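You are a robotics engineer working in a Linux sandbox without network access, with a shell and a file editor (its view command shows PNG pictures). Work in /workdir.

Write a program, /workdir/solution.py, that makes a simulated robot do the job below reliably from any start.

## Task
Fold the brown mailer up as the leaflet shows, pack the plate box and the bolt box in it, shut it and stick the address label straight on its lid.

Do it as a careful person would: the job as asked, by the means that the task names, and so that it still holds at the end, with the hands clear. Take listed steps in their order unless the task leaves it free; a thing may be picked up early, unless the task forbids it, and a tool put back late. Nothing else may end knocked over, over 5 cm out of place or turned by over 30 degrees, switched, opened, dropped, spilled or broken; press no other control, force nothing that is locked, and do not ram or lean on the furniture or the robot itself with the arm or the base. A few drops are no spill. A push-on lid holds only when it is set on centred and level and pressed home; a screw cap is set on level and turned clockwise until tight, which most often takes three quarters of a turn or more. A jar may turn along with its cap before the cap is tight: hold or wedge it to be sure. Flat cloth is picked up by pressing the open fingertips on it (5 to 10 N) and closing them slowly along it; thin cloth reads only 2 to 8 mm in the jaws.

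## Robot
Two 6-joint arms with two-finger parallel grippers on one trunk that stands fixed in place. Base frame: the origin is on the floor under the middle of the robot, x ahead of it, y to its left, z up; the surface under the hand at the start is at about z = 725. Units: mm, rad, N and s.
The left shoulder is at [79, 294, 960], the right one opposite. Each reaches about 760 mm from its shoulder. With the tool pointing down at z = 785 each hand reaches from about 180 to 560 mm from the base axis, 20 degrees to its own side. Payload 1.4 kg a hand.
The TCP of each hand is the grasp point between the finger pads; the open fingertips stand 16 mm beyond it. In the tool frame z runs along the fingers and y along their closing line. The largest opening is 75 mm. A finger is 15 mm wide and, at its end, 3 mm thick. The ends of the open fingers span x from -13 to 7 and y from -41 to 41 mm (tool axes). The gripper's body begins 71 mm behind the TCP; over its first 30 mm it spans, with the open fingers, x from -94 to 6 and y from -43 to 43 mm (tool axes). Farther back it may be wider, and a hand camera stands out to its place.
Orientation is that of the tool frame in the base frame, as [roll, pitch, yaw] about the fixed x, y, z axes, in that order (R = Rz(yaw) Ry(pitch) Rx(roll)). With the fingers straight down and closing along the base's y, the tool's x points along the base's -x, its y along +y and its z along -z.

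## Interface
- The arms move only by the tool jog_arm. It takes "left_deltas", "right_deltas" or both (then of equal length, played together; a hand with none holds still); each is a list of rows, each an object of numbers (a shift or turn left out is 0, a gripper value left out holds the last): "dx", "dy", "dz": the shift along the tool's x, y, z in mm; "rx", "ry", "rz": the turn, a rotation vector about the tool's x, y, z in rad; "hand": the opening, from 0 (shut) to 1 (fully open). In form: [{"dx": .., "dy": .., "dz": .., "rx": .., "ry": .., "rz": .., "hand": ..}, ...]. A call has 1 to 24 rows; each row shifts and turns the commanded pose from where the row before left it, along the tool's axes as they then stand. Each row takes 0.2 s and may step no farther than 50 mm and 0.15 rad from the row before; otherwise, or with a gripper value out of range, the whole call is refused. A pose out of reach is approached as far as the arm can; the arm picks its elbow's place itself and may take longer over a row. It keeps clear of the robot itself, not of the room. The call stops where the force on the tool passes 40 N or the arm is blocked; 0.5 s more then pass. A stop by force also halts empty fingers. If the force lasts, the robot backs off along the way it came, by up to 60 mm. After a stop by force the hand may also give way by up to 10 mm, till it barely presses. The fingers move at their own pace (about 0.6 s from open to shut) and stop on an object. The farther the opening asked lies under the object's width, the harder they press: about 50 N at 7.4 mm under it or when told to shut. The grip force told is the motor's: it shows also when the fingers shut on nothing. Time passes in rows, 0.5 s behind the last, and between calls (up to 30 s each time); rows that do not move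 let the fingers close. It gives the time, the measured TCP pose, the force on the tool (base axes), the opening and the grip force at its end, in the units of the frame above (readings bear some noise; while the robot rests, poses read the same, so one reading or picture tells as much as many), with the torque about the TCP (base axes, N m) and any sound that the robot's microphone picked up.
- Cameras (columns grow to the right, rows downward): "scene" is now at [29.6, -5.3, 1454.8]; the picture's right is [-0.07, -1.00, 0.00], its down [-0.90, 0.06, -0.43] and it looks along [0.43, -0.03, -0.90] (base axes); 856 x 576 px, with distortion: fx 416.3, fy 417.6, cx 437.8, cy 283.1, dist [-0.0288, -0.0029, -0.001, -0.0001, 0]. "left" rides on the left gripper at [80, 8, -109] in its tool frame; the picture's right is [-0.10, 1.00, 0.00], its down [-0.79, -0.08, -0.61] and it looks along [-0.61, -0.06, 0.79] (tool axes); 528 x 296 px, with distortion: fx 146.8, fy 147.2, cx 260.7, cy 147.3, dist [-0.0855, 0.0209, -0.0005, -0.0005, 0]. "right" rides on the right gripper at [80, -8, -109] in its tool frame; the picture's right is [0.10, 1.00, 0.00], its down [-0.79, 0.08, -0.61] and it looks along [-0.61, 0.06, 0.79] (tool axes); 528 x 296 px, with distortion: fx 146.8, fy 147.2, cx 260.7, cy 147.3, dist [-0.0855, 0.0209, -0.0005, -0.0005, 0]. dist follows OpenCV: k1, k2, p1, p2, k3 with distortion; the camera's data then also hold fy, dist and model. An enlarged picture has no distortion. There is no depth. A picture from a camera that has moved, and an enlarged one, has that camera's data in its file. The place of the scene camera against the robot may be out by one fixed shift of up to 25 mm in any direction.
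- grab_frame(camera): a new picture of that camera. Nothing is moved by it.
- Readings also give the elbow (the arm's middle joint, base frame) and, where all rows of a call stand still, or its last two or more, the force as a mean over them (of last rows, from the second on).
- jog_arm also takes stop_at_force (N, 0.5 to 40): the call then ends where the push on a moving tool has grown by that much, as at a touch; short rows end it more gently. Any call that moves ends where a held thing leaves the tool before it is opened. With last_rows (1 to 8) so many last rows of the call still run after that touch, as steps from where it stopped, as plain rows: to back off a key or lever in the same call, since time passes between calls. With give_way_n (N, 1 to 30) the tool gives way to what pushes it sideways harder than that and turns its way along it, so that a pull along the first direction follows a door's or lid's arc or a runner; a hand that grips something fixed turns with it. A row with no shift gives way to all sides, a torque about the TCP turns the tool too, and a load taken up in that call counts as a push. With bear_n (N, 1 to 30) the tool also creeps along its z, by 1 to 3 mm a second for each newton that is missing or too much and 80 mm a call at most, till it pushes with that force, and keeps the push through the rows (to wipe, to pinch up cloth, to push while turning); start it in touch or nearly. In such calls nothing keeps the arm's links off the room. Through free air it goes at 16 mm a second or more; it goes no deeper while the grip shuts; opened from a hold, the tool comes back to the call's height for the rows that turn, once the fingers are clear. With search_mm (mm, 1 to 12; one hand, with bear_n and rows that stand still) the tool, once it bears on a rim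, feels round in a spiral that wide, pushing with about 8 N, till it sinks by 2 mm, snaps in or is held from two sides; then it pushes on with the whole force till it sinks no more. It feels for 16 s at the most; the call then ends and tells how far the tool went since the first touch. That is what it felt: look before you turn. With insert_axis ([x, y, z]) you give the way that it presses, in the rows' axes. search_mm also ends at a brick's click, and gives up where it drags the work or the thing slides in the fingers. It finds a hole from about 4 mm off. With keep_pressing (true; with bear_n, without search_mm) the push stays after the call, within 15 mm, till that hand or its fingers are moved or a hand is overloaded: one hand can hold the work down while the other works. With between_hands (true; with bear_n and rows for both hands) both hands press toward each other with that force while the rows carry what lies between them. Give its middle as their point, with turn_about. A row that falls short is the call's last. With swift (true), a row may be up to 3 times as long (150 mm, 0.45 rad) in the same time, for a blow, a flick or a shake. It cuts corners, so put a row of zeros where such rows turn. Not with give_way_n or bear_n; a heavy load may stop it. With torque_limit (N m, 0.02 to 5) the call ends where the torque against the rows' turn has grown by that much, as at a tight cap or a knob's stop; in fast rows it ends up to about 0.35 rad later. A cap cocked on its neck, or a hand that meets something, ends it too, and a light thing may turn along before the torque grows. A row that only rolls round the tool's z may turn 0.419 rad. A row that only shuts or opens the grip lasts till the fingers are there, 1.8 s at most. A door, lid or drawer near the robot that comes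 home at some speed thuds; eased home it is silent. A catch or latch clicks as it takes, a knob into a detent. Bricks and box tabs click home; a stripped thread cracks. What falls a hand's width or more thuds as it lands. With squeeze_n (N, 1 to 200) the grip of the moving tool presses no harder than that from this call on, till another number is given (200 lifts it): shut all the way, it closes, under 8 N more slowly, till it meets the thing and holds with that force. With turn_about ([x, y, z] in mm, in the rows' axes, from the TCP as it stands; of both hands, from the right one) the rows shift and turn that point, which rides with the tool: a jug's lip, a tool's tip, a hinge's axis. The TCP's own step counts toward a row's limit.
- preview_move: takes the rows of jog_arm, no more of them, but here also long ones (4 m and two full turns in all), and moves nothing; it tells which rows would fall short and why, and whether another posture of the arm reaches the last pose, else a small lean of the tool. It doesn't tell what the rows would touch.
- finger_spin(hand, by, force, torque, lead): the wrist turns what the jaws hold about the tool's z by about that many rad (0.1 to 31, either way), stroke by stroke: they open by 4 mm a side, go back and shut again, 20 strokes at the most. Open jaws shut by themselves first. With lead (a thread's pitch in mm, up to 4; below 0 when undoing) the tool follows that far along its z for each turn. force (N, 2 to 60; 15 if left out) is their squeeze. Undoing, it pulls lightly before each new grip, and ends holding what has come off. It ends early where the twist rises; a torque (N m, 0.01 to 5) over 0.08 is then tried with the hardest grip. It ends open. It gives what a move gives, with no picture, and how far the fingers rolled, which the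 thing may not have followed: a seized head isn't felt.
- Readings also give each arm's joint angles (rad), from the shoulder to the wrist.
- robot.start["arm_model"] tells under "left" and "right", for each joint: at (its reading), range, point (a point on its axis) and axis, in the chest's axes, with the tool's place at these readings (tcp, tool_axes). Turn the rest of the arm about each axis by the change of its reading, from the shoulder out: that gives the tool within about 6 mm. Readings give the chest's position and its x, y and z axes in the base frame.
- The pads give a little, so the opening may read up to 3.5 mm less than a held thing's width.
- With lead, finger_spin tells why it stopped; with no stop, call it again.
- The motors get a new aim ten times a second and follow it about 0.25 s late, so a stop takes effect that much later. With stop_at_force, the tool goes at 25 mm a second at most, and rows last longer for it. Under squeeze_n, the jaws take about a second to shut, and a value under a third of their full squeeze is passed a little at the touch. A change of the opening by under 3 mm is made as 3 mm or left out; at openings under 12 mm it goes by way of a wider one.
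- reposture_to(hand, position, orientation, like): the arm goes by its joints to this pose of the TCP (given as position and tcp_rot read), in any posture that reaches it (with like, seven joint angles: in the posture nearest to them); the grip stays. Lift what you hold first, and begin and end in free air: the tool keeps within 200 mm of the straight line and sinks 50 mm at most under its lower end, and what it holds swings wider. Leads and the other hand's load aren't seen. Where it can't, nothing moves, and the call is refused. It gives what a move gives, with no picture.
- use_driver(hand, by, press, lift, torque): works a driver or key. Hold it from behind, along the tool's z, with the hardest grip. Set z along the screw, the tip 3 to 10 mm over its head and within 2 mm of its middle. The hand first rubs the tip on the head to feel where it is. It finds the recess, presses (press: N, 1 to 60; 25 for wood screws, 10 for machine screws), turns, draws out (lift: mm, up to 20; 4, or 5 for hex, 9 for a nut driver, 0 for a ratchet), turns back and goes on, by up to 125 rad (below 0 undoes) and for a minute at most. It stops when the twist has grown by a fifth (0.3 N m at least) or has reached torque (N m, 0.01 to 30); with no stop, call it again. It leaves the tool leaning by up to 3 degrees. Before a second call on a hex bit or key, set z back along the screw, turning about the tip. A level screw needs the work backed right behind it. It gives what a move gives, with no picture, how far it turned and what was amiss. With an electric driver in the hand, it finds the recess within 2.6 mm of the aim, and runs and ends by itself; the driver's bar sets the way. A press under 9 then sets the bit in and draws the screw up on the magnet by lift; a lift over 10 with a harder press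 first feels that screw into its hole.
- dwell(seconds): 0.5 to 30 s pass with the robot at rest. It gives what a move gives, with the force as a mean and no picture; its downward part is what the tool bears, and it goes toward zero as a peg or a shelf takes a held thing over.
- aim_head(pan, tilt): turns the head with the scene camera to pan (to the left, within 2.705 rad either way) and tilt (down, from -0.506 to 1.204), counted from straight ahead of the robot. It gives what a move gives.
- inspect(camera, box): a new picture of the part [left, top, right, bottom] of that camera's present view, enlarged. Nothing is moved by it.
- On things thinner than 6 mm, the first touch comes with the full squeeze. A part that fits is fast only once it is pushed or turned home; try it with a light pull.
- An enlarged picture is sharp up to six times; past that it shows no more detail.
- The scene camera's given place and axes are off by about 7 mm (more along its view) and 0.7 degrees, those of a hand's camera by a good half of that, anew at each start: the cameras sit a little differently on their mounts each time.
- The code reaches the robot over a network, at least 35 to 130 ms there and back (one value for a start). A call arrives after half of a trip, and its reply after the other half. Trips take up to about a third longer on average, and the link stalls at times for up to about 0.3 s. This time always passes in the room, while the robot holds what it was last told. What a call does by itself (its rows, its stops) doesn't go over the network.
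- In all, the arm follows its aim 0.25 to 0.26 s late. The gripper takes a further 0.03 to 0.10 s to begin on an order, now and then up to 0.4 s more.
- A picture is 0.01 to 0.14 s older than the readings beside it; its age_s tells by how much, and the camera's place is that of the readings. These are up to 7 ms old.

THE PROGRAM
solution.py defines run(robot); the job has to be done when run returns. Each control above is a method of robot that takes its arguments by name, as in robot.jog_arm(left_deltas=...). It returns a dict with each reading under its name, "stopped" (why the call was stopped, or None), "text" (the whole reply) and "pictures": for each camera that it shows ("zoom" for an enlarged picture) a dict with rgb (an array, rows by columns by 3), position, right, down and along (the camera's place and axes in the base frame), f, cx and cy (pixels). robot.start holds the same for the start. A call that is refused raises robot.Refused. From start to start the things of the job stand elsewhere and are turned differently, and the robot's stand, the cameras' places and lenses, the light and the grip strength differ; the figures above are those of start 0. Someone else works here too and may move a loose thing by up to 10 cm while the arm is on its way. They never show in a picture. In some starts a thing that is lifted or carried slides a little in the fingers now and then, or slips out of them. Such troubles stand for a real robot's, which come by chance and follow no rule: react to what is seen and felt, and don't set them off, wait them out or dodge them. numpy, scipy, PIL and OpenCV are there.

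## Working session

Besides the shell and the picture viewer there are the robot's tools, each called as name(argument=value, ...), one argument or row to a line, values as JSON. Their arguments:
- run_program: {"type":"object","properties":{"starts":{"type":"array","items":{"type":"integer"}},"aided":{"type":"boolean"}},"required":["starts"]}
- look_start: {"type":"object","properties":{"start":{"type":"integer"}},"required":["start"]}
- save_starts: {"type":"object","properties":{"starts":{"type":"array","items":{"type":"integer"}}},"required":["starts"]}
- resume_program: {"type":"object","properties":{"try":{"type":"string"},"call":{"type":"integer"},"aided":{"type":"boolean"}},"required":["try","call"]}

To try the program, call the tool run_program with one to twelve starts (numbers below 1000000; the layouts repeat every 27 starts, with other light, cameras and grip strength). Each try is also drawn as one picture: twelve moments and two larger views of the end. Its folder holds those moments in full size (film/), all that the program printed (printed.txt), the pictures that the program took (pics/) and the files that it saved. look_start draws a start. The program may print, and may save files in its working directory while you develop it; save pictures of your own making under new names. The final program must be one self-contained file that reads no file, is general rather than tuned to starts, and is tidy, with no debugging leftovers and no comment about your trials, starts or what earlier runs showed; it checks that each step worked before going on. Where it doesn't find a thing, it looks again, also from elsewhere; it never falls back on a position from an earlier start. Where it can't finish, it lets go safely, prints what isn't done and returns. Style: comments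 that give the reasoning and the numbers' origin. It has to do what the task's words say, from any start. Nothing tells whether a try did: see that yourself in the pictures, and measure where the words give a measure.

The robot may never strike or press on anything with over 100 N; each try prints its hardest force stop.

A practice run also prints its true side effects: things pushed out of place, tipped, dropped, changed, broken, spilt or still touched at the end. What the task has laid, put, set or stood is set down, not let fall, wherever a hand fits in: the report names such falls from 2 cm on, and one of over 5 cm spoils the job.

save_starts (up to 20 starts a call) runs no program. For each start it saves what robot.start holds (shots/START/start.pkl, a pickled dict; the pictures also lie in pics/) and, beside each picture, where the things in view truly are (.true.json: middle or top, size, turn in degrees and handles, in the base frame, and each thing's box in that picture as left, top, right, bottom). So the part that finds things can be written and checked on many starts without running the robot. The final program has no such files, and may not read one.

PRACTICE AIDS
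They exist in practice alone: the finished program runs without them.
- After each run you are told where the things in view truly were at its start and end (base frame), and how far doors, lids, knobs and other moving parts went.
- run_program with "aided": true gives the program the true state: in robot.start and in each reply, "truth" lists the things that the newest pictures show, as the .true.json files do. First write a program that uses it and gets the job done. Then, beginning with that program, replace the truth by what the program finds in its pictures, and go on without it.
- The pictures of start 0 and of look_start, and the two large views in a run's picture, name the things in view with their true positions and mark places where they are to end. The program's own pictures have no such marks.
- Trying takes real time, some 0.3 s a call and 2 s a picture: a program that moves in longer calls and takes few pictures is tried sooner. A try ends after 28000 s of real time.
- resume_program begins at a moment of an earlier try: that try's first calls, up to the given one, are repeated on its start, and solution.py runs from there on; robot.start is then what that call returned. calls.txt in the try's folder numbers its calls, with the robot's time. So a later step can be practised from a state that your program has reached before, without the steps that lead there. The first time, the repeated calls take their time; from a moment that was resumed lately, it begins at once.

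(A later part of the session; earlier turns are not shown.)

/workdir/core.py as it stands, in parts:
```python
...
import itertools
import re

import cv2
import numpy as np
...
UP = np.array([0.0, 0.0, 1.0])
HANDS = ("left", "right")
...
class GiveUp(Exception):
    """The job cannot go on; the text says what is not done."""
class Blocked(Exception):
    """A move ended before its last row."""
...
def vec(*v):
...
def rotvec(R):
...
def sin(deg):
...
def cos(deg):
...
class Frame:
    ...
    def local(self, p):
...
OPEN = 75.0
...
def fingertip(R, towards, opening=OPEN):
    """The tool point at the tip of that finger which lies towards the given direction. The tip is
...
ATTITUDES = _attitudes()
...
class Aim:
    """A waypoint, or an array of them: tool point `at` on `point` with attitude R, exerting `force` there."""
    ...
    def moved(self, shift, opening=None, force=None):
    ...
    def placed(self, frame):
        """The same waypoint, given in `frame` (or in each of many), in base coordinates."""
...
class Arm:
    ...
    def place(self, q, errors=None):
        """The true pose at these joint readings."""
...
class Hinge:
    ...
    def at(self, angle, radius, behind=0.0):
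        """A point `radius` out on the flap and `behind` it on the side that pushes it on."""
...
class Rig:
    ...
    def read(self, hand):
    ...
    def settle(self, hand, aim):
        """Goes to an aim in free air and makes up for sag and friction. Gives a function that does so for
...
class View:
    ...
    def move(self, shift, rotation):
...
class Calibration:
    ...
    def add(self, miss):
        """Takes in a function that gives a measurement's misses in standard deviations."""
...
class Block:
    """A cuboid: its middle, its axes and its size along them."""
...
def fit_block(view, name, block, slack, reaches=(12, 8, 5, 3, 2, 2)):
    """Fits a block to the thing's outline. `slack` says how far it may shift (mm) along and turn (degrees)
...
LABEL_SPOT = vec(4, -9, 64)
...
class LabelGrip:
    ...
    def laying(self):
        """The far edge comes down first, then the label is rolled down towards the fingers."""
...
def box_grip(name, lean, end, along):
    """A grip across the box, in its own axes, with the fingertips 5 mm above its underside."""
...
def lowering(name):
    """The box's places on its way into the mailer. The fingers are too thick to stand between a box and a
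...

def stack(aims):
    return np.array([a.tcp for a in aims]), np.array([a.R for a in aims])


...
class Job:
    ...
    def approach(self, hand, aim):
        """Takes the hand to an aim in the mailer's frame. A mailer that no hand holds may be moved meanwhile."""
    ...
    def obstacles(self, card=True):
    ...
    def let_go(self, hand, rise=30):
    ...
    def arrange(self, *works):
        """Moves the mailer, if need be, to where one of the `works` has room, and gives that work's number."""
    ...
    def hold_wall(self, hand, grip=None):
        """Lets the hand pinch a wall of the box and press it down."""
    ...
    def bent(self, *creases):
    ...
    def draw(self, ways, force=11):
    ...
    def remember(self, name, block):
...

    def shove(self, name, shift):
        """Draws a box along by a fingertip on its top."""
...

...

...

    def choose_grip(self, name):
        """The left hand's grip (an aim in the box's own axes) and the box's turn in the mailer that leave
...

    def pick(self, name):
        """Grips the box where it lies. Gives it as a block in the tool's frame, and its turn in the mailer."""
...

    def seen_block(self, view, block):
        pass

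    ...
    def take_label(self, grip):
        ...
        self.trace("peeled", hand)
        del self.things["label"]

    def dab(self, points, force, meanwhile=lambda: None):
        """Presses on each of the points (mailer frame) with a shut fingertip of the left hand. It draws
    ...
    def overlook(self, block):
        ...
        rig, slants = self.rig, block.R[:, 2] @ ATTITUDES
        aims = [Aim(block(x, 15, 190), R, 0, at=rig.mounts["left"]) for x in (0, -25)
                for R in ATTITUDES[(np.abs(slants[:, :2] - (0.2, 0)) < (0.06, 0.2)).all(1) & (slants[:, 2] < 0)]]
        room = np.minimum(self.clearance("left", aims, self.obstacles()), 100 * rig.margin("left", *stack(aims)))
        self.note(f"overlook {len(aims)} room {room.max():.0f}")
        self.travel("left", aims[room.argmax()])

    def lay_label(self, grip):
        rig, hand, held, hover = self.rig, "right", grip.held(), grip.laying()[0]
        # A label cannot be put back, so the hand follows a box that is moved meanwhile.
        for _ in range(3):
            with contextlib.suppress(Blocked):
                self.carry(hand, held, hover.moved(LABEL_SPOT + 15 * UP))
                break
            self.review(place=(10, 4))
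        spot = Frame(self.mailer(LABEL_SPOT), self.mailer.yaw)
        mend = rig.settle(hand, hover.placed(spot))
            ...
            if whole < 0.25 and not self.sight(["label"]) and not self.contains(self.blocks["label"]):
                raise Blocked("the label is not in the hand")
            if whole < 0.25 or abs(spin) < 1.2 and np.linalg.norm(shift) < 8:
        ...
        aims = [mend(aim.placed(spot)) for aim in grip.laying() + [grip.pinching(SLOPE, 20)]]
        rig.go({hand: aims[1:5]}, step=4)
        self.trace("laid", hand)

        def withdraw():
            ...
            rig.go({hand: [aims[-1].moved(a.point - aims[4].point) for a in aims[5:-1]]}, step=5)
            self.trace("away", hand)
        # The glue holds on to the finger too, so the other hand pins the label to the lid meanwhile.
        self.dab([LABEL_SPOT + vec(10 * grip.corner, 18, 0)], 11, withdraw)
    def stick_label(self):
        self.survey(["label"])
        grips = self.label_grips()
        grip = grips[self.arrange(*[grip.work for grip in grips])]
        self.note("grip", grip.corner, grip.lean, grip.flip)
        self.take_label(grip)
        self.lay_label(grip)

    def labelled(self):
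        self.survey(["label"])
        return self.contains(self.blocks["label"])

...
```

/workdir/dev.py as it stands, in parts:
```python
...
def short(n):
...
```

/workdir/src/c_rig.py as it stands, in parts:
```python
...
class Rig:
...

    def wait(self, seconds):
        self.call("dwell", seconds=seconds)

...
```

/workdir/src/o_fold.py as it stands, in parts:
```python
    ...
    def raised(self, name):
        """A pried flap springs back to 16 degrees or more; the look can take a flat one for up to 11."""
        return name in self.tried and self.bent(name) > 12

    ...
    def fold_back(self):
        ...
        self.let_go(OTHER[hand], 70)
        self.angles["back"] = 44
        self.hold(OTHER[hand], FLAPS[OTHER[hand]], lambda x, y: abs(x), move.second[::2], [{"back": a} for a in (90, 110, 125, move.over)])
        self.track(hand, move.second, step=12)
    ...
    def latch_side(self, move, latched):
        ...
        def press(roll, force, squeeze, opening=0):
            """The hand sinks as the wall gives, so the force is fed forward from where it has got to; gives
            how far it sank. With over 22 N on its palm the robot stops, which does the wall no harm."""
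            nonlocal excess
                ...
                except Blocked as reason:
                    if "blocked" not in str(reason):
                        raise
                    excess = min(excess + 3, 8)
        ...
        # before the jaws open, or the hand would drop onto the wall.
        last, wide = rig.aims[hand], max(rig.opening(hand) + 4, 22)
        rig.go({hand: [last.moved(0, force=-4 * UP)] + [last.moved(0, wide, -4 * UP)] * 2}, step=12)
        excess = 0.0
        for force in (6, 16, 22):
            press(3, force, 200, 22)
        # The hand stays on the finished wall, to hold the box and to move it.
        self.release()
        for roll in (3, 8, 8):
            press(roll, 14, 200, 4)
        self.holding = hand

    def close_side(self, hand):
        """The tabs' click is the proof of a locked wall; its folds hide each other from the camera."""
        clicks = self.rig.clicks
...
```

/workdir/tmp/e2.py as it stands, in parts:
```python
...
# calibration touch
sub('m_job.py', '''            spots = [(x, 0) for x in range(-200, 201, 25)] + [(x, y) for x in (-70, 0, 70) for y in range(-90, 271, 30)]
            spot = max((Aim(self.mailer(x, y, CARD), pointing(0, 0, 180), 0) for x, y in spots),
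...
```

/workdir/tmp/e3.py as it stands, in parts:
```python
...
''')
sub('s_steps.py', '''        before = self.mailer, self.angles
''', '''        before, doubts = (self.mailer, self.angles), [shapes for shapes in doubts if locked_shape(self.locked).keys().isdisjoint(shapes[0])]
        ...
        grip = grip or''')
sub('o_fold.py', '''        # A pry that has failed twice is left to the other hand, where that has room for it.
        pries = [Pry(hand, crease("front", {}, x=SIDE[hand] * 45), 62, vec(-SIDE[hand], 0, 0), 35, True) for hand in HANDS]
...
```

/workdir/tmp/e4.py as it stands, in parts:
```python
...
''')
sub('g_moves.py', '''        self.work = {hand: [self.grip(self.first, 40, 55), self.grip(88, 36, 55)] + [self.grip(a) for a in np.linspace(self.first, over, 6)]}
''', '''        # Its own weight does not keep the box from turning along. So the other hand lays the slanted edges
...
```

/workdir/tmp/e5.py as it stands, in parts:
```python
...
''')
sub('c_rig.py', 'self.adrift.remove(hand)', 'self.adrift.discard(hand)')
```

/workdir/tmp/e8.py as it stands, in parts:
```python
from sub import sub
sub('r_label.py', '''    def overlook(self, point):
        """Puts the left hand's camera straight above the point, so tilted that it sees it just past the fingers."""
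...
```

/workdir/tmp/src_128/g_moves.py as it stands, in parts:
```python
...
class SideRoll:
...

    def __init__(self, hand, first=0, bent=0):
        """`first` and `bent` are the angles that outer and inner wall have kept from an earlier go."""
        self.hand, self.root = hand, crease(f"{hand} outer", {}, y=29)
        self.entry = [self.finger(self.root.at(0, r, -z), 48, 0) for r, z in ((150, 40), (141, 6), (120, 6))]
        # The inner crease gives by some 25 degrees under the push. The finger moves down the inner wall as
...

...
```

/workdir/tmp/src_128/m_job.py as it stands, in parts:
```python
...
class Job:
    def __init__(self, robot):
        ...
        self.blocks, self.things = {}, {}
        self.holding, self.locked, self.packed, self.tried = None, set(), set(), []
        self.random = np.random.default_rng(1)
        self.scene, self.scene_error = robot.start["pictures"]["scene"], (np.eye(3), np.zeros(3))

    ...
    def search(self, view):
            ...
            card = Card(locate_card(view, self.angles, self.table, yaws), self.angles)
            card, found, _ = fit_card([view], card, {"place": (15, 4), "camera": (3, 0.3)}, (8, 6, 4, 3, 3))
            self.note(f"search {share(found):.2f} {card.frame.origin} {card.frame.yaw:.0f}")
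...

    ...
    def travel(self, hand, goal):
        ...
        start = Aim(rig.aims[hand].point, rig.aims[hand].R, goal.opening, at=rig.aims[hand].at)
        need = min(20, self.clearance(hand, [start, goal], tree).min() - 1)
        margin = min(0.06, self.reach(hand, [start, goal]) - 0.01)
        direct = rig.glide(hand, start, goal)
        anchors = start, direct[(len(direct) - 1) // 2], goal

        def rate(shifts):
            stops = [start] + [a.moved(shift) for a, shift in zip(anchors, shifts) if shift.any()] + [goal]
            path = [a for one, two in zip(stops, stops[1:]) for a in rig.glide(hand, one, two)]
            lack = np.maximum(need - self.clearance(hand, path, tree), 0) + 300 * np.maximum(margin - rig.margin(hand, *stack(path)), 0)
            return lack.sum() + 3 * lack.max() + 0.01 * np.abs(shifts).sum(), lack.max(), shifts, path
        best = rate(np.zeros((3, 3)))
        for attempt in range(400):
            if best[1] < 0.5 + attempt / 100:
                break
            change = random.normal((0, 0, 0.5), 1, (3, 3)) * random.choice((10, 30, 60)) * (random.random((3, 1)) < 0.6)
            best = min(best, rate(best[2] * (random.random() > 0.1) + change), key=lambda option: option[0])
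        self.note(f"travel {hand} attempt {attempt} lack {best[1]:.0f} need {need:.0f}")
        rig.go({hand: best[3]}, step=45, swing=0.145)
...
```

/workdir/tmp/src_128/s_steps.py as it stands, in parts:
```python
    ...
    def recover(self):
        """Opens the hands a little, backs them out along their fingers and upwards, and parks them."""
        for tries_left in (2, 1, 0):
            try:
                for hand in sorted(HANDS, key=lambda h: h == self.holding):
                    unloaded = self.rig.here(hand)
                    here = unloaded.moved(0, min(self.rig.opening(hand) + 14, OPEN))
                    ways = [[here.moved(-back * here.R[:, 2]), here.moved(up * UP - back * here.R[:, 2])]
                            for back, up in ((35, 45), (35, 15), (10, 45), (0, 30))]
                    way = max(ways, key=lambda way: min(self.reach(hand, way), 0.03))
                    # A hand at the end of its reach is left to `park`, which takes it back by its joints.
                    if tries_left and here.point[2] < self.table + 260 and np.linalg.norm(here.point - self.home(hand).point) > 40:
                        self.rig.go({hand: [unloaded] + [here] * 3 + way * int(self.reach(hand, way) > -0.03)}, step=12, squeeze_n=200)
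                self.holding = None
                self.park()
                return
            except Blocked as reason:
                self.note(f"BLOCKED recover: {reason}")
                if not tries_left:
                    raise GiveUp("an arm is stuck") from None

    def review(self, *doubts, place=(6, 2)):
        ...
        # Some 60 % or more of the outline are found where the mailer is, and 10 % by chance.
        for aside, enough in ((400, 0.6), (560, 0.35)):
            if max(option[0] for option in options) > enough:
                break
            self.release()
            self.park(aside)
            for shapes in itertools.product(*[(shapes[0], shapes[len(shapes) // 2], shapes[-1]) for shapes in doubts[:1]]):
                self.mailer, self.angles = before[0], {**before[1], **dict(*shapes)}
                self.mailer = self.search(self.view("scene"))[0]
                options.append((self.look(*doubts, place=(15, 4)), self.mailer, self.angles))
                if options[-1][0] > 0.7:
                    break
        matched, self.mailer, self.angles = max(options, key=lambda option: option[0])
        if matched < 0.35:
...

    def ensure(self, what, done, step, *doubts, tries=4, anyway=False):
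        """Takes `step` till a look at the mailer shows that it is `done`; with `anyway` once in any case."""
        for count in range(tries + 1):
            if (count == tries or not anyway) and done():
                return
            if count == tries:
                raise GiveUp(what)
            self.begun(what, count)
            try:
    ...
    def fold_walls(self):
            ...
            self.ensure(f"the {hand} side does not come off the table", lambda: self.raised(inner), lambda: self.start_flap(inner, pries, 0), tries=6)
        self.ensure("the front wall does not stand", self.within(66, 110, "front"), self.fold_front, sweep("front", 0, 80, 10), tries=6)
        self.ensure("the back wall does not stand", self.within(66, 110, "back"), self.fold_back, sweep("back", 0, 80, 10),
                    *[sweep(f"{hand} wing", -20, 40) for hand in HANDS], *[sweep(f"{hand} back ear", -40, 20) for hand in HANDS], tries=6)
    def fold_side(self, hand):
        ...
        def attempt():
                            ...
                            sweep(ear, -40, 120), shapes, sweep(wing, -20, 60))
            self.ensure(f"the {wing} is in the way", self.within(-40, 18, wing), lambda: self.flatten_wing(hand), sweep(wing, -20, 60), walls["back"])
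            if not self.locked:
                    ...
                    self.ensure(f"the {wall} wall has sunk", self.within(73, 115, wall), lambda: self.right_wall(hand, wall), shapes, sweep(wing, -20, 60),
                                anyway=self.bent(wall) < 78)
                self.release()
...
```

```bash
cd /workdir && cat sub.py && cat > tmp/e1.py <<'EOF'
from sub import sub
# --- pry threshold, lower entry
sub('o_fold.py', '''        """A pried flap springs back to 16 degrees or more; the look can take a flat one for up to 11."""
        return name in self.tried and self.bent(name) > 12''', '''        """A well pried flap springs back to 16 degrees or more; the look can take a flat one for up to 11."""
        return name in self.tried and self.bent(name) > max(16.5 - self.tried.count(name), 12)''')
sub('g_moves.py', '''        self.entry = [self.finger(self.root.at(0, r, -z), 48, 0) for r, z in ((150, 40), (141, 6), (120, 6))]''',
 '''        low = np.interp(bent, (12, 17), (1, 5))
        self.entry = [self.finger(self.root.at(0, r, -z), 48, 0) for r, z in ((150, 40), (141, low), (120, low))]''')
sub('g_moves.py', 'def __init__(self, hand, first=0, bent=0):', 'def __init__(self, hand, first=0, bent=17):')
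# --- wing holds the mailer
sub('o_fold.py', '''        self.angles["back"] = 44
''', '''        self.angles["back"], self.holding = 44, hand
''')
# --- latch
sub('o_fold.py', '''            how far it sank. With over 22 N on its palm the robot stops, which does the wall no harm."""''',
 '''            how far it sank. The robot stops with over 22 N on the palm, or near the other arm; neither does harm."""''')
sub('o_fold.py', '''                    if "blocked" not in str(reason):
                        raise''', '''                    if "force" in str(reason):
                        raise''')
sub('o_fold.py', '''        last, wide = rig.aims[hand], max(rig.opening(hand) + 4, 22)
        rig.go({hand: [last.moved(0, force=-4 * UP)] + [last.moved(0, wide, -4 * UP)] * 2}, step=12)
        excess = 0.0
''', '''        roll = 0.7 * np.degrees(np.linalg.norm(rotvec(rig.pose(hand)[1].T @ self.mailer.R @ move.attitude(0))))
        press(roll, 4, 20)
        rig.open(hand, max(rig.opening(hand) + 4, 22))
        excess = 0.0
''')
sub('c_rig.py', '''    def wait(self, seconds):''', '''    def open(self, hand, width):
        """Opens the jaws without a move that could fall short. They may drop a hand that bears on them."""
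        for _ in range(2):
            if not self.send([{hand: (*self.commanded[hand], width)}] * 2, 1, 1, squeeze_n=200)[0]:
                break
        self.aims[hand] = self.aims[hand].moved(0, width, self.aims[hand].force)

    def wait(self, seconds):''')
# --- travel: the allowance of tight ends does not hold for the whole way
sub('m_job.py', '''        need = min(20, self.clearance(hand, [start, goal], tree).min() - 1)
        margin = min(0.06, self.reach(hand, [start, goal]) - 0.01)
        direct = rig.glide(hand, start, goal)
        anchors = start, direct[(len(direct) - 1) // 2], goal

        def rate(shifts):
            stops = [start] + [a.moved(shift) for a, shift in zip(anchors, shifts) if shift.any()] + [goal]
            path = [a for one, two in zip(stops, stops[1:]) for a in rig.glide(hand, one, two)]
            lack = np.maximum(need - self.clearance(hand, path, tree), 0) + 300 * np.maximum(margin - rig.margin(hand, *stack(path)), 0)
            return lack.sum() + 3 * lack.max() + 0.01 * np.abs(shifts).sum(), lack.max(), shifts, path
''', '''        direct = rig.glide(hand, start, goal)
        anchors = start, direct[(len(direct) - 1) // 2], goal
        # Wanted are 20 mm of room, and 0.06 rad to the joints' limits; less will do near an end that has less.
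        wants = lambda path: np.c_[20 - self.clearance(hand, path, tree), 300 * (0.06 - rig.margin(hand, *stack(path)))]
        first, last = wants([start, goal]) + 1

        def rate(shifts):
            stops = [start] + [a.moved(shift) for a, shift in zip(anchors, shifts) if shift.any()] + [goal]
            path = [a for one, two in zip(stops, stops[1:]) for a in rig.glide(hand, one, two)]
            gone = np.arange(len(path))[:, None] * (1.5, 5)
            lack = np.maximum(wants(path) - np.maximum(np.maximum(first - gone, last - gone[::-1]), 0), 0).sum(1)
            return lack.sum() + 3 * lack.max() + 0.01 * np.abs(shifts).sum(), lack.max(), shifts, path
''')
sub('m_job.py', '''lack {best[1]:.0f} need {need:.0f}")''', '''lack {best[1]:.0f} ends {first} {last}")''')
sub('m_job.py', '''        self.holding, self.locked, self.packed, self.tried = None, set(), set(), []
''', '''        self.holding, self.carried, self.locked, self.packed, self.tried = None, None, set(), set(), []
''')
sub('m_job.py', '''{"place": (15, 4), "camera": (3, 0.3)}, (8, 6, 4, 3, 3))''', '''{"place": (15, 4), "camera": (3, 0.3), "back": 3}, (8, 6, 4, 3, 3))''')
# --- recover, review, ensure
sub('s_steps.py', '''        """Opens the hands a little, backs them out along their fingers and upwards, and parks them."""
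        for tries_left in (2, 1, 0):
            try:
                for hand in sorted(HANDS, key=lambda h: h == self.holding):
                    unloaded = self.rig.here(hand)
                    here = unloaded.moved(0, min(self.rig.opening(hand) + 14, OPEN))
                    ways = [[here.moved(-back * here.R[:, 2]), here.moved(up * UP - back * here.R[:, 2])]
                            for back, up in ((35, 45), (35, 15), (10, 45), (0, 30))]
                    way = max(ways, key=lambda way: min(self.reach(hand, way), 0.03))
                    # A hand at the end of its reach is left to `park`, which takes it back by its joints.
                    if tries_left and here.point[2] < self.table + 260 and np.linalg.norm(here.point - self.home(hand).point) > 40:
                        self.rig.go({hand: [unloaded] + [here] * 3 + way * int(self.reach(hand, way) > -0.03)}, step=12, squeeze_n=200)
                self.holding = None
                self.park()
                return
            except Blocked as reason:
                self.note(f"BLOCKED recover: {reason}")
                if not tries_left:
                    raise GiveUp("an arm is stuck") from None
''', '''        """Lets go of the mailer, backs the hands out along their fingers and upwards, and parks them."""
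        rig, hands, self.holding = self.rig, sorted(HANDS, key=lambda hand: hand == self.holding), None
        for _ in range(4):
            low = [hand for hand in hands if rig.tip(hand)[2] < self.table + 260 and np.linalg.norm(rig.tip(hand) - self.home(hand).point) > 40]
            for hand in low:
                with contextlib.suppress(Blocked):
                    rig.go({hand: rig.here(hand)}, step=12)
                    if not self.carried or hand != self.carried.hand:
                        rig.open(hand, min(rig.opening(hand) + 14, OPEN))
            for hand in low:
                here = rig.here(hand)
                ways = [[here.moved(-back * here.R[:, 2]), here.moved(up * UP - back * here.R[:, 2])]
                        for back, up in ((35, 45), (35, 15), (10, 45), (0, 30))]
                way = max(ways, key=lambda way: min(self.reach(hand, way), 0.03))
                # A hand at the end of its reach is left to `park`, which takes it back by its joints.
                with contextlib.suppress(Blocked):
                    rig.go({hand: way if self.reach(hand, way) > -0.03 else here}, step=12)
            try:
                for hand in hands:
                    self.travel(hand, self.home(hand))
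                return
            except Blocked as reason:
                self.note(f"BLOCKED recover: {reason}")
                hands.reverse()
        raise GiveUp("an arm is stuck")
''')
sub('s_steps.py', '''                with contextlib.suppress(Blocked):
                    rig.go({hand: rig.here(hand)}, step=12)
                    if not self.carried or hand != self.carried.hand:
                        rig.open(hand, min(rig.opening(hand) + 14, OPEN))
''', '''                with contextlib.suppress(Blocked):
                    rig.go({hand: rig.here(hand)}, step=12)
                if not self.carried or hand != self.carried.hand:
                    rig.open(hand, min(rig.opening(hand) + 14, OPEN))
''')
sub('s_steps.py', '''        for aside, enough in ((400, 0.6), (560, 0.35)):
            if max(option[0] for option in options) > enough:
                break
            self.release()
            self.park(aside)
            for shapes in itertools.product(*[(shapes[0], shapes[len(shapes) // 2], shapes[-1]) for shapes in doubts[:1]]):
                self.mailer, self.angles = before[0], {**before[1], **dict(*shapes)}
                self.mailer = self.search(self.view("scene"))[0]
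                options.append((self.look(*doubts, place=(15, 4)), self.mailer, self.angles))
                if options[-1][0] > 0.7:
                    break
''', '''        for aside, enough in ((400, 0.6), (560, 0.35)):
            if max(option[0] for option in options) > enough:
                break
            self.release()
            self.park(aside)
            view, guesses = self.view("scene"), []
            for shape in [{}] + [shape for shapes in doubts[:1] for shape in shapes]:
                self.mailer, self.angles = before[0], {**before[1], **shape}
                guesses.append((*self.search(view), self.angles))
            for self.mailer, _, self.angles in sorted(guesses, key=lambda guess: -guess[1])[:2]:
                options.append((self.look(*doubts, place=(15, 4)), self.mailer, self.angles))
''')
sub('s_steps.py', '''    def ensure(self, what, done, step, *doubts, tries=4, anyway=False):
        """Takes `step` till a look at the mailer shows that it is `done`; with `anyway` once in any case."""
        for count in range(tries + 1):
            if (count == tries or not anyway) and done():
                return
            if count == tries:
                raise GiveUp(what)
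''', '''    def ensure(self, what, done, step, *doubts, tries=4, anyway=False, needed=True):
        """Takes `step` till a look at the mailer shows that it is `done`; with `anyway` once in any case."""
        for count in range(tries + 1):
            if (count == tries or not anyway) and done() or count == tries and not needed:
                return
            if count == tries:
                raise GiveUp(what)
''')
sub('s_steps.py', '''        try:
            self.release()
            self.park()
        except Blocked:
            with contextlib.suppress(GiveUp):
                self.recover()
''', '''        try:
            if self.carried:
                self.put_back()
            self.release()
            self.park()
        except Blocked:
            with contextlib.suppress(GiveUp):
                self.recover()
''')
sub('s_steps.py', '''        self.ensure("the front wall does not stand", self.within(66, 110, "front"), self.fold_front, sweep("front", 0, 80, 10), tries=6)
''', '''        # Once an ear is folded in, it keeps its wall from being overfolded; so a poor fold is mended now.
        for least, tries in ((66, 6), (74, 2)):
            self.ensure("the front wall does not stand", self.within(least, 110, "front"), self.fold_front, sweep("front", 0, 80, 10), tries=tries, needed=tries > 2)
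''')
sub('s_steps.py', '''                                anyway=self.bent(wall) < 78)''', '''                                tries=2, anyway=self.bent(wall) < 78, needed=False)''')
sub('s_steps.py', '''lambda: self.flatten_wing(hand), sweep(wing, -20, 60), walls["back"])''', '''lambda: self.flatten_wing(hand), sweep(wing, -20, 60), walls["back"],
                        tries=3, needed=False)''')
EOF
PYTHONPATH=. python3 tmp/e1.py; cat src/e_things.py | head -80
```

```text
def sub(f,a,b,n=1):
    f='/workdir/src/'+f if '/' not in f and not f.startswith(('dev','dry','exp')) else f
    s=open(f).read(); assert a in s,(f,a[:60]); assert n==0 or s.count(a)==1,('multi',f,a[:60]); open(f,'w').write(s.replace(a,b))


# ---------------------------------------------------------------- seeing the boxes and the label

# Length, width and height (mm), measured off rectified pictures.
SIZES = {"plate box": (125, 46, 20), "bolt box": (95, 50, 19), "label": (90, 75, 0)}
# The label lies on top of its feeder: the feeder's size, and how far its middle is behind the label's.
FEEDER, FEEDER_BEHIND = (120, 118, 75), 46


class Block:
    """A cuboid: its middle, its axes and its size along them."""

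    def __init__(self, centre, R, size):
        self.centre, self.R, self.size = np.asarray(centre, float), R, np.asarray(size, float)

    def __call__(self, *p):
        return self.centre + np.asarray(p[0] if len(p) == 1 else p, float) @ self.R.T

    @property
    def yaw(self):
        return np.degrees(np.arctan2(self.R[1, 0], self.R[0, 0]))

    def points(self, pitch=10):
        grid = np.meshgrid(*[np.linspace(-a / 2, a / 2, int(a / pitch) + 2) for a in self.size])
        return self(np.stack(grid, -1).reshape(-1, 3))

    def rim(self, view):
        """Points on the outline as the view shows it: places, pixels, outward normals, the edges' numbers."""
        eye, rows = (view.eye - self.centre) @ self.R, []
        for number, (a, signs) in enumerate(itertools.product(range(3), itertools.product((-1, 1), repeat=2))):
            middle = np.insert(signs, a, 0) * self.size / 2
            facing = np.delete(np.insert(signs, a, 0) * (eye - middle) > 0, a)
            if facing[0] != facing[1]:
                way = np.eye(3)[a]
                rows += [(*(middle + t * way), *way, number) for t in np.arange(3 - self.size[a] / 2, self.size[a] / 2 - 2, 3)]
        rows = np.array(rows)
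        rows = rows[view.shows(self(rows[:, :3]))]
        points = self(rows[:, :3])
        pixels = view.project(points)
        normals = unit(view.project(points + rows[:, 3:6] @ self.R.T) - pixels + 1e-9)[:, ::-1] * (1, -1)
        normals *= np.sign(((pixels - view.project(self.centre)) * normals).sum(1, keepdims=True))
        return points, pixels, normals, rows[:, 6].astype(int)


def tint(view, name):
    """A picture in which the named thing is about 1 higher than table and card."""
    r, g, b = np.moveaxis(view.rgb, -1, 0)
    if name == "label":
        return np.log(view.rgb.min(-1) + 20) / 0.5
    if name == "label on card":
        # By hue, its print makes no edges.
        return -view.warm / 0.17
    return (2 * g - r - b if name == "plate box" else b - r) / (r + g + b + 30) / 0.17


def fit_block(view, name, block, slack, reaches=(12, 8, 5, 3, 2, 2)):
    """Fits a block to the thing's outline. `slack` says how far it may shift (mm) along and turn (degrees)
    about its own axes, `reaches` how far edges are sought (mm). Returns the block, the share of the shown
    outline that was found, and the share of the whole outline that is."""
    # Blur makes a bright outline look wider; that is the seventh unknown, in pixels.
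    image, prior, moved = tint(view, name), np.r_[slack, 0.7] + 1e-4, np.zeros(7)
    for reach in reaches:
        points, pixels, normals, _ = block.rim(view)
        if len(points) < 12:
            return block, 0.0, 0.0
        slope = view.gradient(points, normals)
        scale = np.linalg.norm(slope, axis=1)
        reach = int(max(reach * np.median(scale), 3))
        offset, height = peaks(-view.profiles(image, pixels, normals, reach) / 0.12, reach)
        noise = np.hypot(0.4, 0.5 * scale)
        rows = np.c_[slope @ block.R, np.radians(np.cross(points - block.centre, slope) @ block.R), 0 * scale + 1] / noise[:, None]
        errors, step = (offset - moved[6]) / noise, np.zeros(7)
        for spread in np.linspace(reach / np.median(noise) / 2, 1.5, 5):
            weight = 0.25 * (height > 1) / (1 + ((errors - rows @ step) / spread) ** 2) ** 2
            step = np.linalg.solve((rows.T * weight) @ rows + np.diag(prior ** -2.0), (rows.T * weight) @ errors - moved / prior ** 2)
        moved += step
        block = Block(block(step[:3]), block.R @ turn(np.radians(step[3:6])), block.size)
    found = (height > 1) & (np.abs(errors) < 3)
    return block, found.mean(), found.sum() * 3 / (2 * block.size.sum())
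```

```bash
cd /workdir && cat > tmp/e2.py <<'EOF'
from sub import sub
sub('a_base.py', 'import re\n', 'import re\nfrom collections import namedtuple\n')
sub('m_job.py', '''def stack(aims):''', '''# A thing in a hand: the thing as a block in the tool's frame, the aim that puts it back, and how it is to be laid.
Carried = namedtuple("Carried", "hand held origin manner")


def stack(aims):''')
s = open('/workdir/src/p_pack.py').read()
a, b = s.index('    def shove(self'), s.index('    def choose_grip')
s = s[:a] + '''    def shove(self, name, shifts):
        """Draws a box along by a fingertip on its top, by the first of the `shifts` for which the arm has room."""
        block, cloud = self.blocks[name], self.things.pop(name, None)
        tree, top, best = self.obstacles(), block(0, 0, block.size[2] / 2), (-np.inf,)
        fingers = [Aim(top, R, 0, at=fingertip(R, UP, -2)) for R in ATTITUDES[ATTITUDES[:, 2, 2] < -0.6]]
        for shift in shifts:
            steps = np.linspace(0, 1, int(np.linalg.norm(shift) / 25) + 2)[:, None] * shift
            stages = [[aim.moved(step) for aim in fingers] for step in (45 * UP, *steps, shift + 30 * UP)]
            room = np.min([np.minimum(100 * self.rig.margin("left", *stack(aims)), self.clearance("left", aims, tree) + 8) for aims in stages], 0)
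            choice = np.argmax(np.minimum(room, 20) - [15 * aim.R[2, 2] for aim in fingers])
            best = max(best, (room[choice], [fingers[choice].moved(step) for step in steps]), key=lambda option: option[0])
            if best[0] > 12:
                break
        aims = best[1]
        self.note(f"shove {name} {aims[-1].point - top} room {best[0]:.0f}")
        if cloud is not None:
            self.things[name] = cloud
        self.travel("left", aims[0].moved(45 * UP))
        self.draw({"left": aims})
        self.remember(name, Block(block.centre + aims[-1].point - top, block.R, block.size))

    def fetch(self, name):
        """Draws a box that cannot be gripped where it lies to a free place, about 400 mm from the arm's foot."""
        cloud, centre = self.things.pop(name), self.blocks[name].centre
        tree, self.things[name] = self.obstacles(), cloud

        def worth(shift):
            free = [min(tree.query(cloud[::3] + part * shift)[0].min(), 60) for part in (0.1, 0.3, 0.5, 0.7, 1)]
            off = abs(np.linalg.norm((centre + shift - self.rig.arms["left"].foot)[:2]) - 400)
            return 10 * min(*free, 15) + 2 * free[-1] - off - 5 * max(self.edge + 15 - cloud[:, 0].min() - shift[0], 0)
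        shifts = [length * vec(cos(a), sin(a), 0) for length in (50, 90, 130) for a in range(0, 360, 20)]
        self.shove(name, sorted(shifts, key=worth, reverse=True)[:5])
        self.park()
        self.review()

''' + s[b:]
a, b = s.index('    def pick(self'), s.index('    def seen_block')
s = s[:a] + '''    def take_up(self, hand, held, origin, manner):
        self.carried = Carried(hand, held, origin, manner)
        self.rig.arms[hand].load = np.array([(*p, 5) for p in held.points(20)])

    def unload(self):
        self.rig.arms[self.carried.hand].load, self.carried = np.zeros((0, 4)), None

    def put_back(self):
        hand, _, origin, _ = self.carried
        self.travel(hand, origin.moved(30 * UP, 0))
        self.rig.go({hand: origin.moved(0, 0)}, step=8)
        self.unload()
        self.rig.open(hand, origin.opening)
        self.let_go(hand, 50)

    def pick(self, name):
        """Makes room for the box in the mailer's place, then grips and lifts it."""
        rig, fetched, way = self.rig, 0, lowering(name)
        for _ in range(6):
            self.arrange(*[{"left": [box_grip(name, lean, end, 0).placed(place) for place in way[::2]]} for lean in (-20, 0, 20) for end in (0, 180)])
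            self.release()
            self.look()
            self.survey([name])
            if self.contains(self.blocks[name]):
                raise Blocked(f"the {name} is in the mailer")
            block, (grip, flip, room) = self.blocks[name], self.choose_grip(name)
            if room < 8 - 4 * fetched:
                self.fetch(name)
                fetched += 1
                continue
            self.travel("left", grip.placed(block).moved(50 * UP))
            mend = rig.settle("left", grip.placed(block).moved(50 * UP))
            view = self.view("left")
            seen, matched, _ = fit_block(view, name, block, (8, 8, 0, 0, 0, 4))
            self.note(f"hover {(seen.centre - block.centre) * 10} {seen.yaw - block.yaw:.1f} share {matched:.2f}")
            self.seen_block(view, seen)
            # Otherwise it has been moved since the scene camera saw it.
            if matched > 0.7:
                break
            self.park()
        else:
            raise Blocked(f"the {name} cannot be gripped")
        origin = mend(grip.placed(seen))
        rig.go({"left": [origin.moved(20 * UP), origin]}, step=10)
        rig.go({"left": [origin.moved(0, 0)] * 6}, squeeze_n=20)
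        self.trace("gripped", "left")
        p, R = rig.pose("left")
        self.take_up("left", Block((seen.centre - p) @ R * (1, 0, 1), grip.R.T, seen.size), origin, flip)
        self.check_grip()
        del self.things[name]
        rig.go({"left": origin.moved(30 * UP, 0)}, step=10)

    def check_grip(self):
        # The pads give, so the opening reads up to 3.5 mm less than the box's width (task sheet).
        if abs(self.rig.opening("left") - self.carried.held.size[1] + 1) > 5:
            self.unload()
            raise Blocked("the box is not between the fingers")

    def putting(self, name, held):
        """The aims that lower the carried box into the mailer, if it lies in the hand as `held`."""
        return [Aim(place.centre, place.R @ self.carried.manner @ held.R.T, 0, at=held.centre) for place in lowering(name)]

    def put_in(self, name):
        rig, held = self.rig, self.carried.held
        self.check_grip()
        self.approach("left", self.putting(name, held)[0].moved(15 * UP))
        self.check_grip()
        # It may have slid and turned between the fingers.
        p, R = rig.pose("left")
        view = self.view("left")
        seen, matched, _ = fit_block(view, name, Block(p + R @ held.centre, R @ held.R, held.size), (12, 1, 4, 1, 6, 1), (20, 12, 8, 5, 3, 2, 2))
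        self.note(f"held {held.centre * 10} {(seen.centre - p) @ R * 10} {np.degrees(rotvec(held.R.T @ R.T @ seen.R))} share {matched:.2f}")
        self.seen_block(view, seen)
        if matched > 0.7:
            held = Block((held.centre + ((seen.centre - p) @ R - held.centre) * 0.8) * (1, 0, 1), R.T @ seen.R, held.size)
        aims = [aim.placed(self.mailer) for aim in self.putting(name, held)]
        mend = rig.settle("left", aims[1])
        rig.go({"left": [mend(aim) for aim in aims[2:]]}, step=5)
        self.check_grip()
        self.trace(f"down {self.mailer.local(rig.tip('left', held.centre))}", "left")
        self.unload()
        self.packed.add(name)
        rig.open("left", held.size[1] + 6)
        last = rig.aims["left"]
        rig.go({"left": [last.moved(25 * last.R @ held.R[:, 2]), mend(aims[0]).moved(0, last.opening)]}, step=10)

    def pack(self, name):
        if self.carried:
            self.check_grip()
            # After a stop it is still in the hand. The mailer may have been moved to where that has no room.
            aims = [aim.placed(self.mailer) for aim in self.putting(name, self.carried.held)]
            if min(100 * self.reach("left", aims), self.clearance("left", aims, self.obstacles(card=False)).min() + 10) < 5:
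                self.put_back()
        elif self.contains(self.blocks[name]):
            self.hold_wall("right")
            self.shove(name, [(self.mailer(lowering(name)[-1].centre * (1, 1.2, 0)) - self.blocks[name].centre) * (1 - UP)])
            self.packed.add(name)
            return
        if not self.carried:
            self.pick(name)
        self.put_in(name)

    def stowed(self, name):
        """Whether the box lies in the mailer, clear of where wings, tuck and second box have to go."""
        if self.carried or self.sight([name]) or self.dry:
            # The walls may hide it; then it counts that it was let go inside.
            return name in self.packed and not self.carried
        points = self.mailer.local(self.blocks[name].points())
        return np.abs(points[:, 0]).max() < 94 and points[:, 1].max() < 66 and points[:, 1].min() > (5 if name == "plate box" else -54)

''' + s[b:]
open('/workdir/src/p_pack.py', 'w').write(s)

sub('r_label.py', '''        del self.things["label"]
''', '''        del self.things["label"]
        self.take_up(hand, grip.held(), grip.laying()[4].placed(feeder).moved(0, 20), grip)
''')
sub('r_label.py', '''        aims = [Aim(block(x, 15, 190), R, 0, at=rig.mounts["left"]) for x in (0, -25)
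                for R in ATTITUDES[(np.abs(slants[:, :2] - (0.2, 0)) < (0.06, 0.2)).all(1) & (slants[:, 2] < 0)]]
        room = np.minimum(self.clearance("left", aims, self.obstacles()), 100 * rig.margin("left", *stack(aims)))
        self.note(f"overlook {len(aims)} room {room.max():.0f}")
        self.travel("left", aims[room.argmax()])
''', '''        aims = [Aim(block(x, 15, 190), R, 0, at=rig.mounts["left"]) for x in (0, -25)
                for R in ATTITUDES[(np.abs(slants[:, :2] - (0.2, 0)) < (0.06, 0.5)).all(1) & (slants[:, 2] < 0)]]
        room = np.minimum(self.clearance("left", aims, self.obstacles()), 100 * rig.margin("left", *stack(aims)))
        # The lens is sharpest in its middle.
        best = np.argmax(np.minimum(room, 25) - [20 * abs(block.R[:, 2] @ aim.R[:, 1]) for aim in aims])
        self.note(f"overlook {len(aims)} room {room[best]:.0f} slant {block.R[:, 2] @ aims[best].R * 10}")
        self.travel("left", aims[best])
''')
sub('r_label.py', '''    def lay_label(self, grip):
        rig, hand, held, hover = self.rig, "right", grip.held(), grip.laying()[0]
        # A label cannot be put back, so the hand follows a box that is moved meanwhile.
        for _ in range(3):
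            with contextlib.suppress(Blocked):
                self.carry(hand, held, hover.moved(LABEL_SPOT + 15 * UP))
                break
            self.review(place=(10, 4))
''', '''    def lay_label(self, grip):
        rig, hand, hover = self.rig, "right", grip.laying()[0]
        self.approach(hand, hover.moved(LABEL_SPOT + 15 * UP))
''')
sub('r_label.py', '''                raise Blocked("the label is not in the hand")''', '''                self.unload()
                raise Blocked("the label is not in the hand")''')
sub('r_label.py', '''        rig.go({hand: aims[1:5]}, step=4)
        self.trace("laid", hand)
''', '''        self.unload()
        rig.go({hand: aims[1:5]}, step=4)
        self.holding = hand
        self.trace("laid", hand)
''')
sub('r_label.py', '''            self.trace("away", hand)
''', '''            self.holding = None
            self.trace("away", hand)
''')
sub('r_label.py', '''        self.survey(["label"])
        grips = self.label_grips()
        grip = grips[self.arrange(*[grip.work for grip in grips])]
        self.note("grip", grip.corner, grip.lean, grip.flip)
        self.take_label(grip)
        self.lay_label(grip)

    def labelled(self):
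        self.survey(["label"])
''', '''        # After a stop the label may still be in the hand.
        if not self.carried:
            grips = self.label_grips()
            grip = grips[self.arrange(*[grip.work for grip in grips])]
            self.note("grip", grip.corner, grip.lean, grip.flip)
            self.take_label(grip)
        self.lay_label(self.carried.manner)

    def labelled(self):
        if self.carried:
            return False
        self.survey(["label"])
''')
EOF
PYTHONPATH=. python3 tmp/e2.py && ./build.sh whole.py && python3 -m pyflakes core.py; cat dryall.sh drysum.py
```

```text
#!/bin/bash
cd /workdir; cp solution.py tmp/sol_dry.py; mkdir -p tmp/dryout; rm -f tmp/dryout/*
export SOL=/workdir/tmp/sol_dry.py OMP_NUM_THREADS=1 OPENBLAS_NUM_THREADS=1
printf "%s\n" ${STARTS:-$(seq 0 26)} | xargs -P ${P:-2} -I{} sh -c "nice python3 dry.py {} '==|WARN|arrange|slide|route|grip|pusher cost|attempt [0-9]{3}|NEAR.*(box|feeder|leaflet)|holder' > tmp/dryout/{}.txt 2>&1"
echo done > tmp/dryout/done
import re,sys,collections
for n in (map(int,sys.argv[1:]) if sys.argv[1:] else range(27)):
    L=open(f'tmp/dryout/{n}.txt').read().split('\n'); out=[]; step=''; ns=0; seen=set()
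    def add(t):
        if (step,t[:4]) not in seen: seen.add((step,t[:4])); out.append(f'{step}:{t}')
    for l in L:
        if l.startswith('=='): step=''.join(w[0] for w in l.split()[2:5])
        if 'Error' in l or 'GiveUp(' in l and 'raise' not in l: out.append(l[:80])
        m=re.search(r'arranged .* worth \[(.*)\]',l)
        if m:
            w=max(map(float,m[1].split()))
            if w<13: add(f'worth{w:.0f}')
        if re.match(r' +slide',l): ns+=1
        m=re.search(r'route cost \d+ space (-?\d+)',l)
        if m and int(m[1])<12: add(f'route{m[1]}')
        m=re.search(r'pusher cost (\w+)',l)
        if m and float(m[1])>400: add(f'push{m[1]}')
        m=re.search(r'holder \w+ free (-?\d+) apart (-?\d+)',l)
        if m and (int(m[1])<-2 or int(m[2])<9): add(f'hold{m[1]}/{m[2]}')
        m=re.search(r'grip \w+ box .*\[(.*)\]',l)
        if m and min(map(float,m[1].split()))<3: add('grip'+','.join(m[1].replace('.','').split()))
        m=re.match(r'WARN (\w+):\d+ \w+ margin (\S+) cmd (\S+) gap (\S+)',l)
        if m and (min(float(m[2]),float(m[3]))<0.02 or int(m[4])<10): add(f'W{m[1]}')
        m=re.match(r'NEAR (\w+) \w+ (.*) (-?\d+) \d+',l)
        if m and m[1]!='pick' and int(m[3])<5 and 'label' not in m[2]: out.append(f'N:{m[1]}/{m[2][:5]}{m[3]}')
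    print(n,f'sl{ns}',*out)
python3.13: No module named pyflakes
```

```bash
cd /workdir && time STARTS="14 20" ./dryall.sh; python3 drysum.py 14 20; tail -5 tmp/dryout/14.txt | cut -c1-200; grep -hE "attempt [0-9]{3}" tmp/dryout/*.txt | cut -c1-150
```

```text
14 sl5 rsr:Wlatch_side N:stand/plate3 N:let_go/plate3
20 sl6
== 1396s label pressed on
NEAR stand left plate box 3 1633
NEAR let_go left plate box 3 1638
NEAR pick left plate box -2 2323
NEAR pick left bolt box -1 2323
real	2m28.073s
user	4m22.626s
sys	0m3.100s
```

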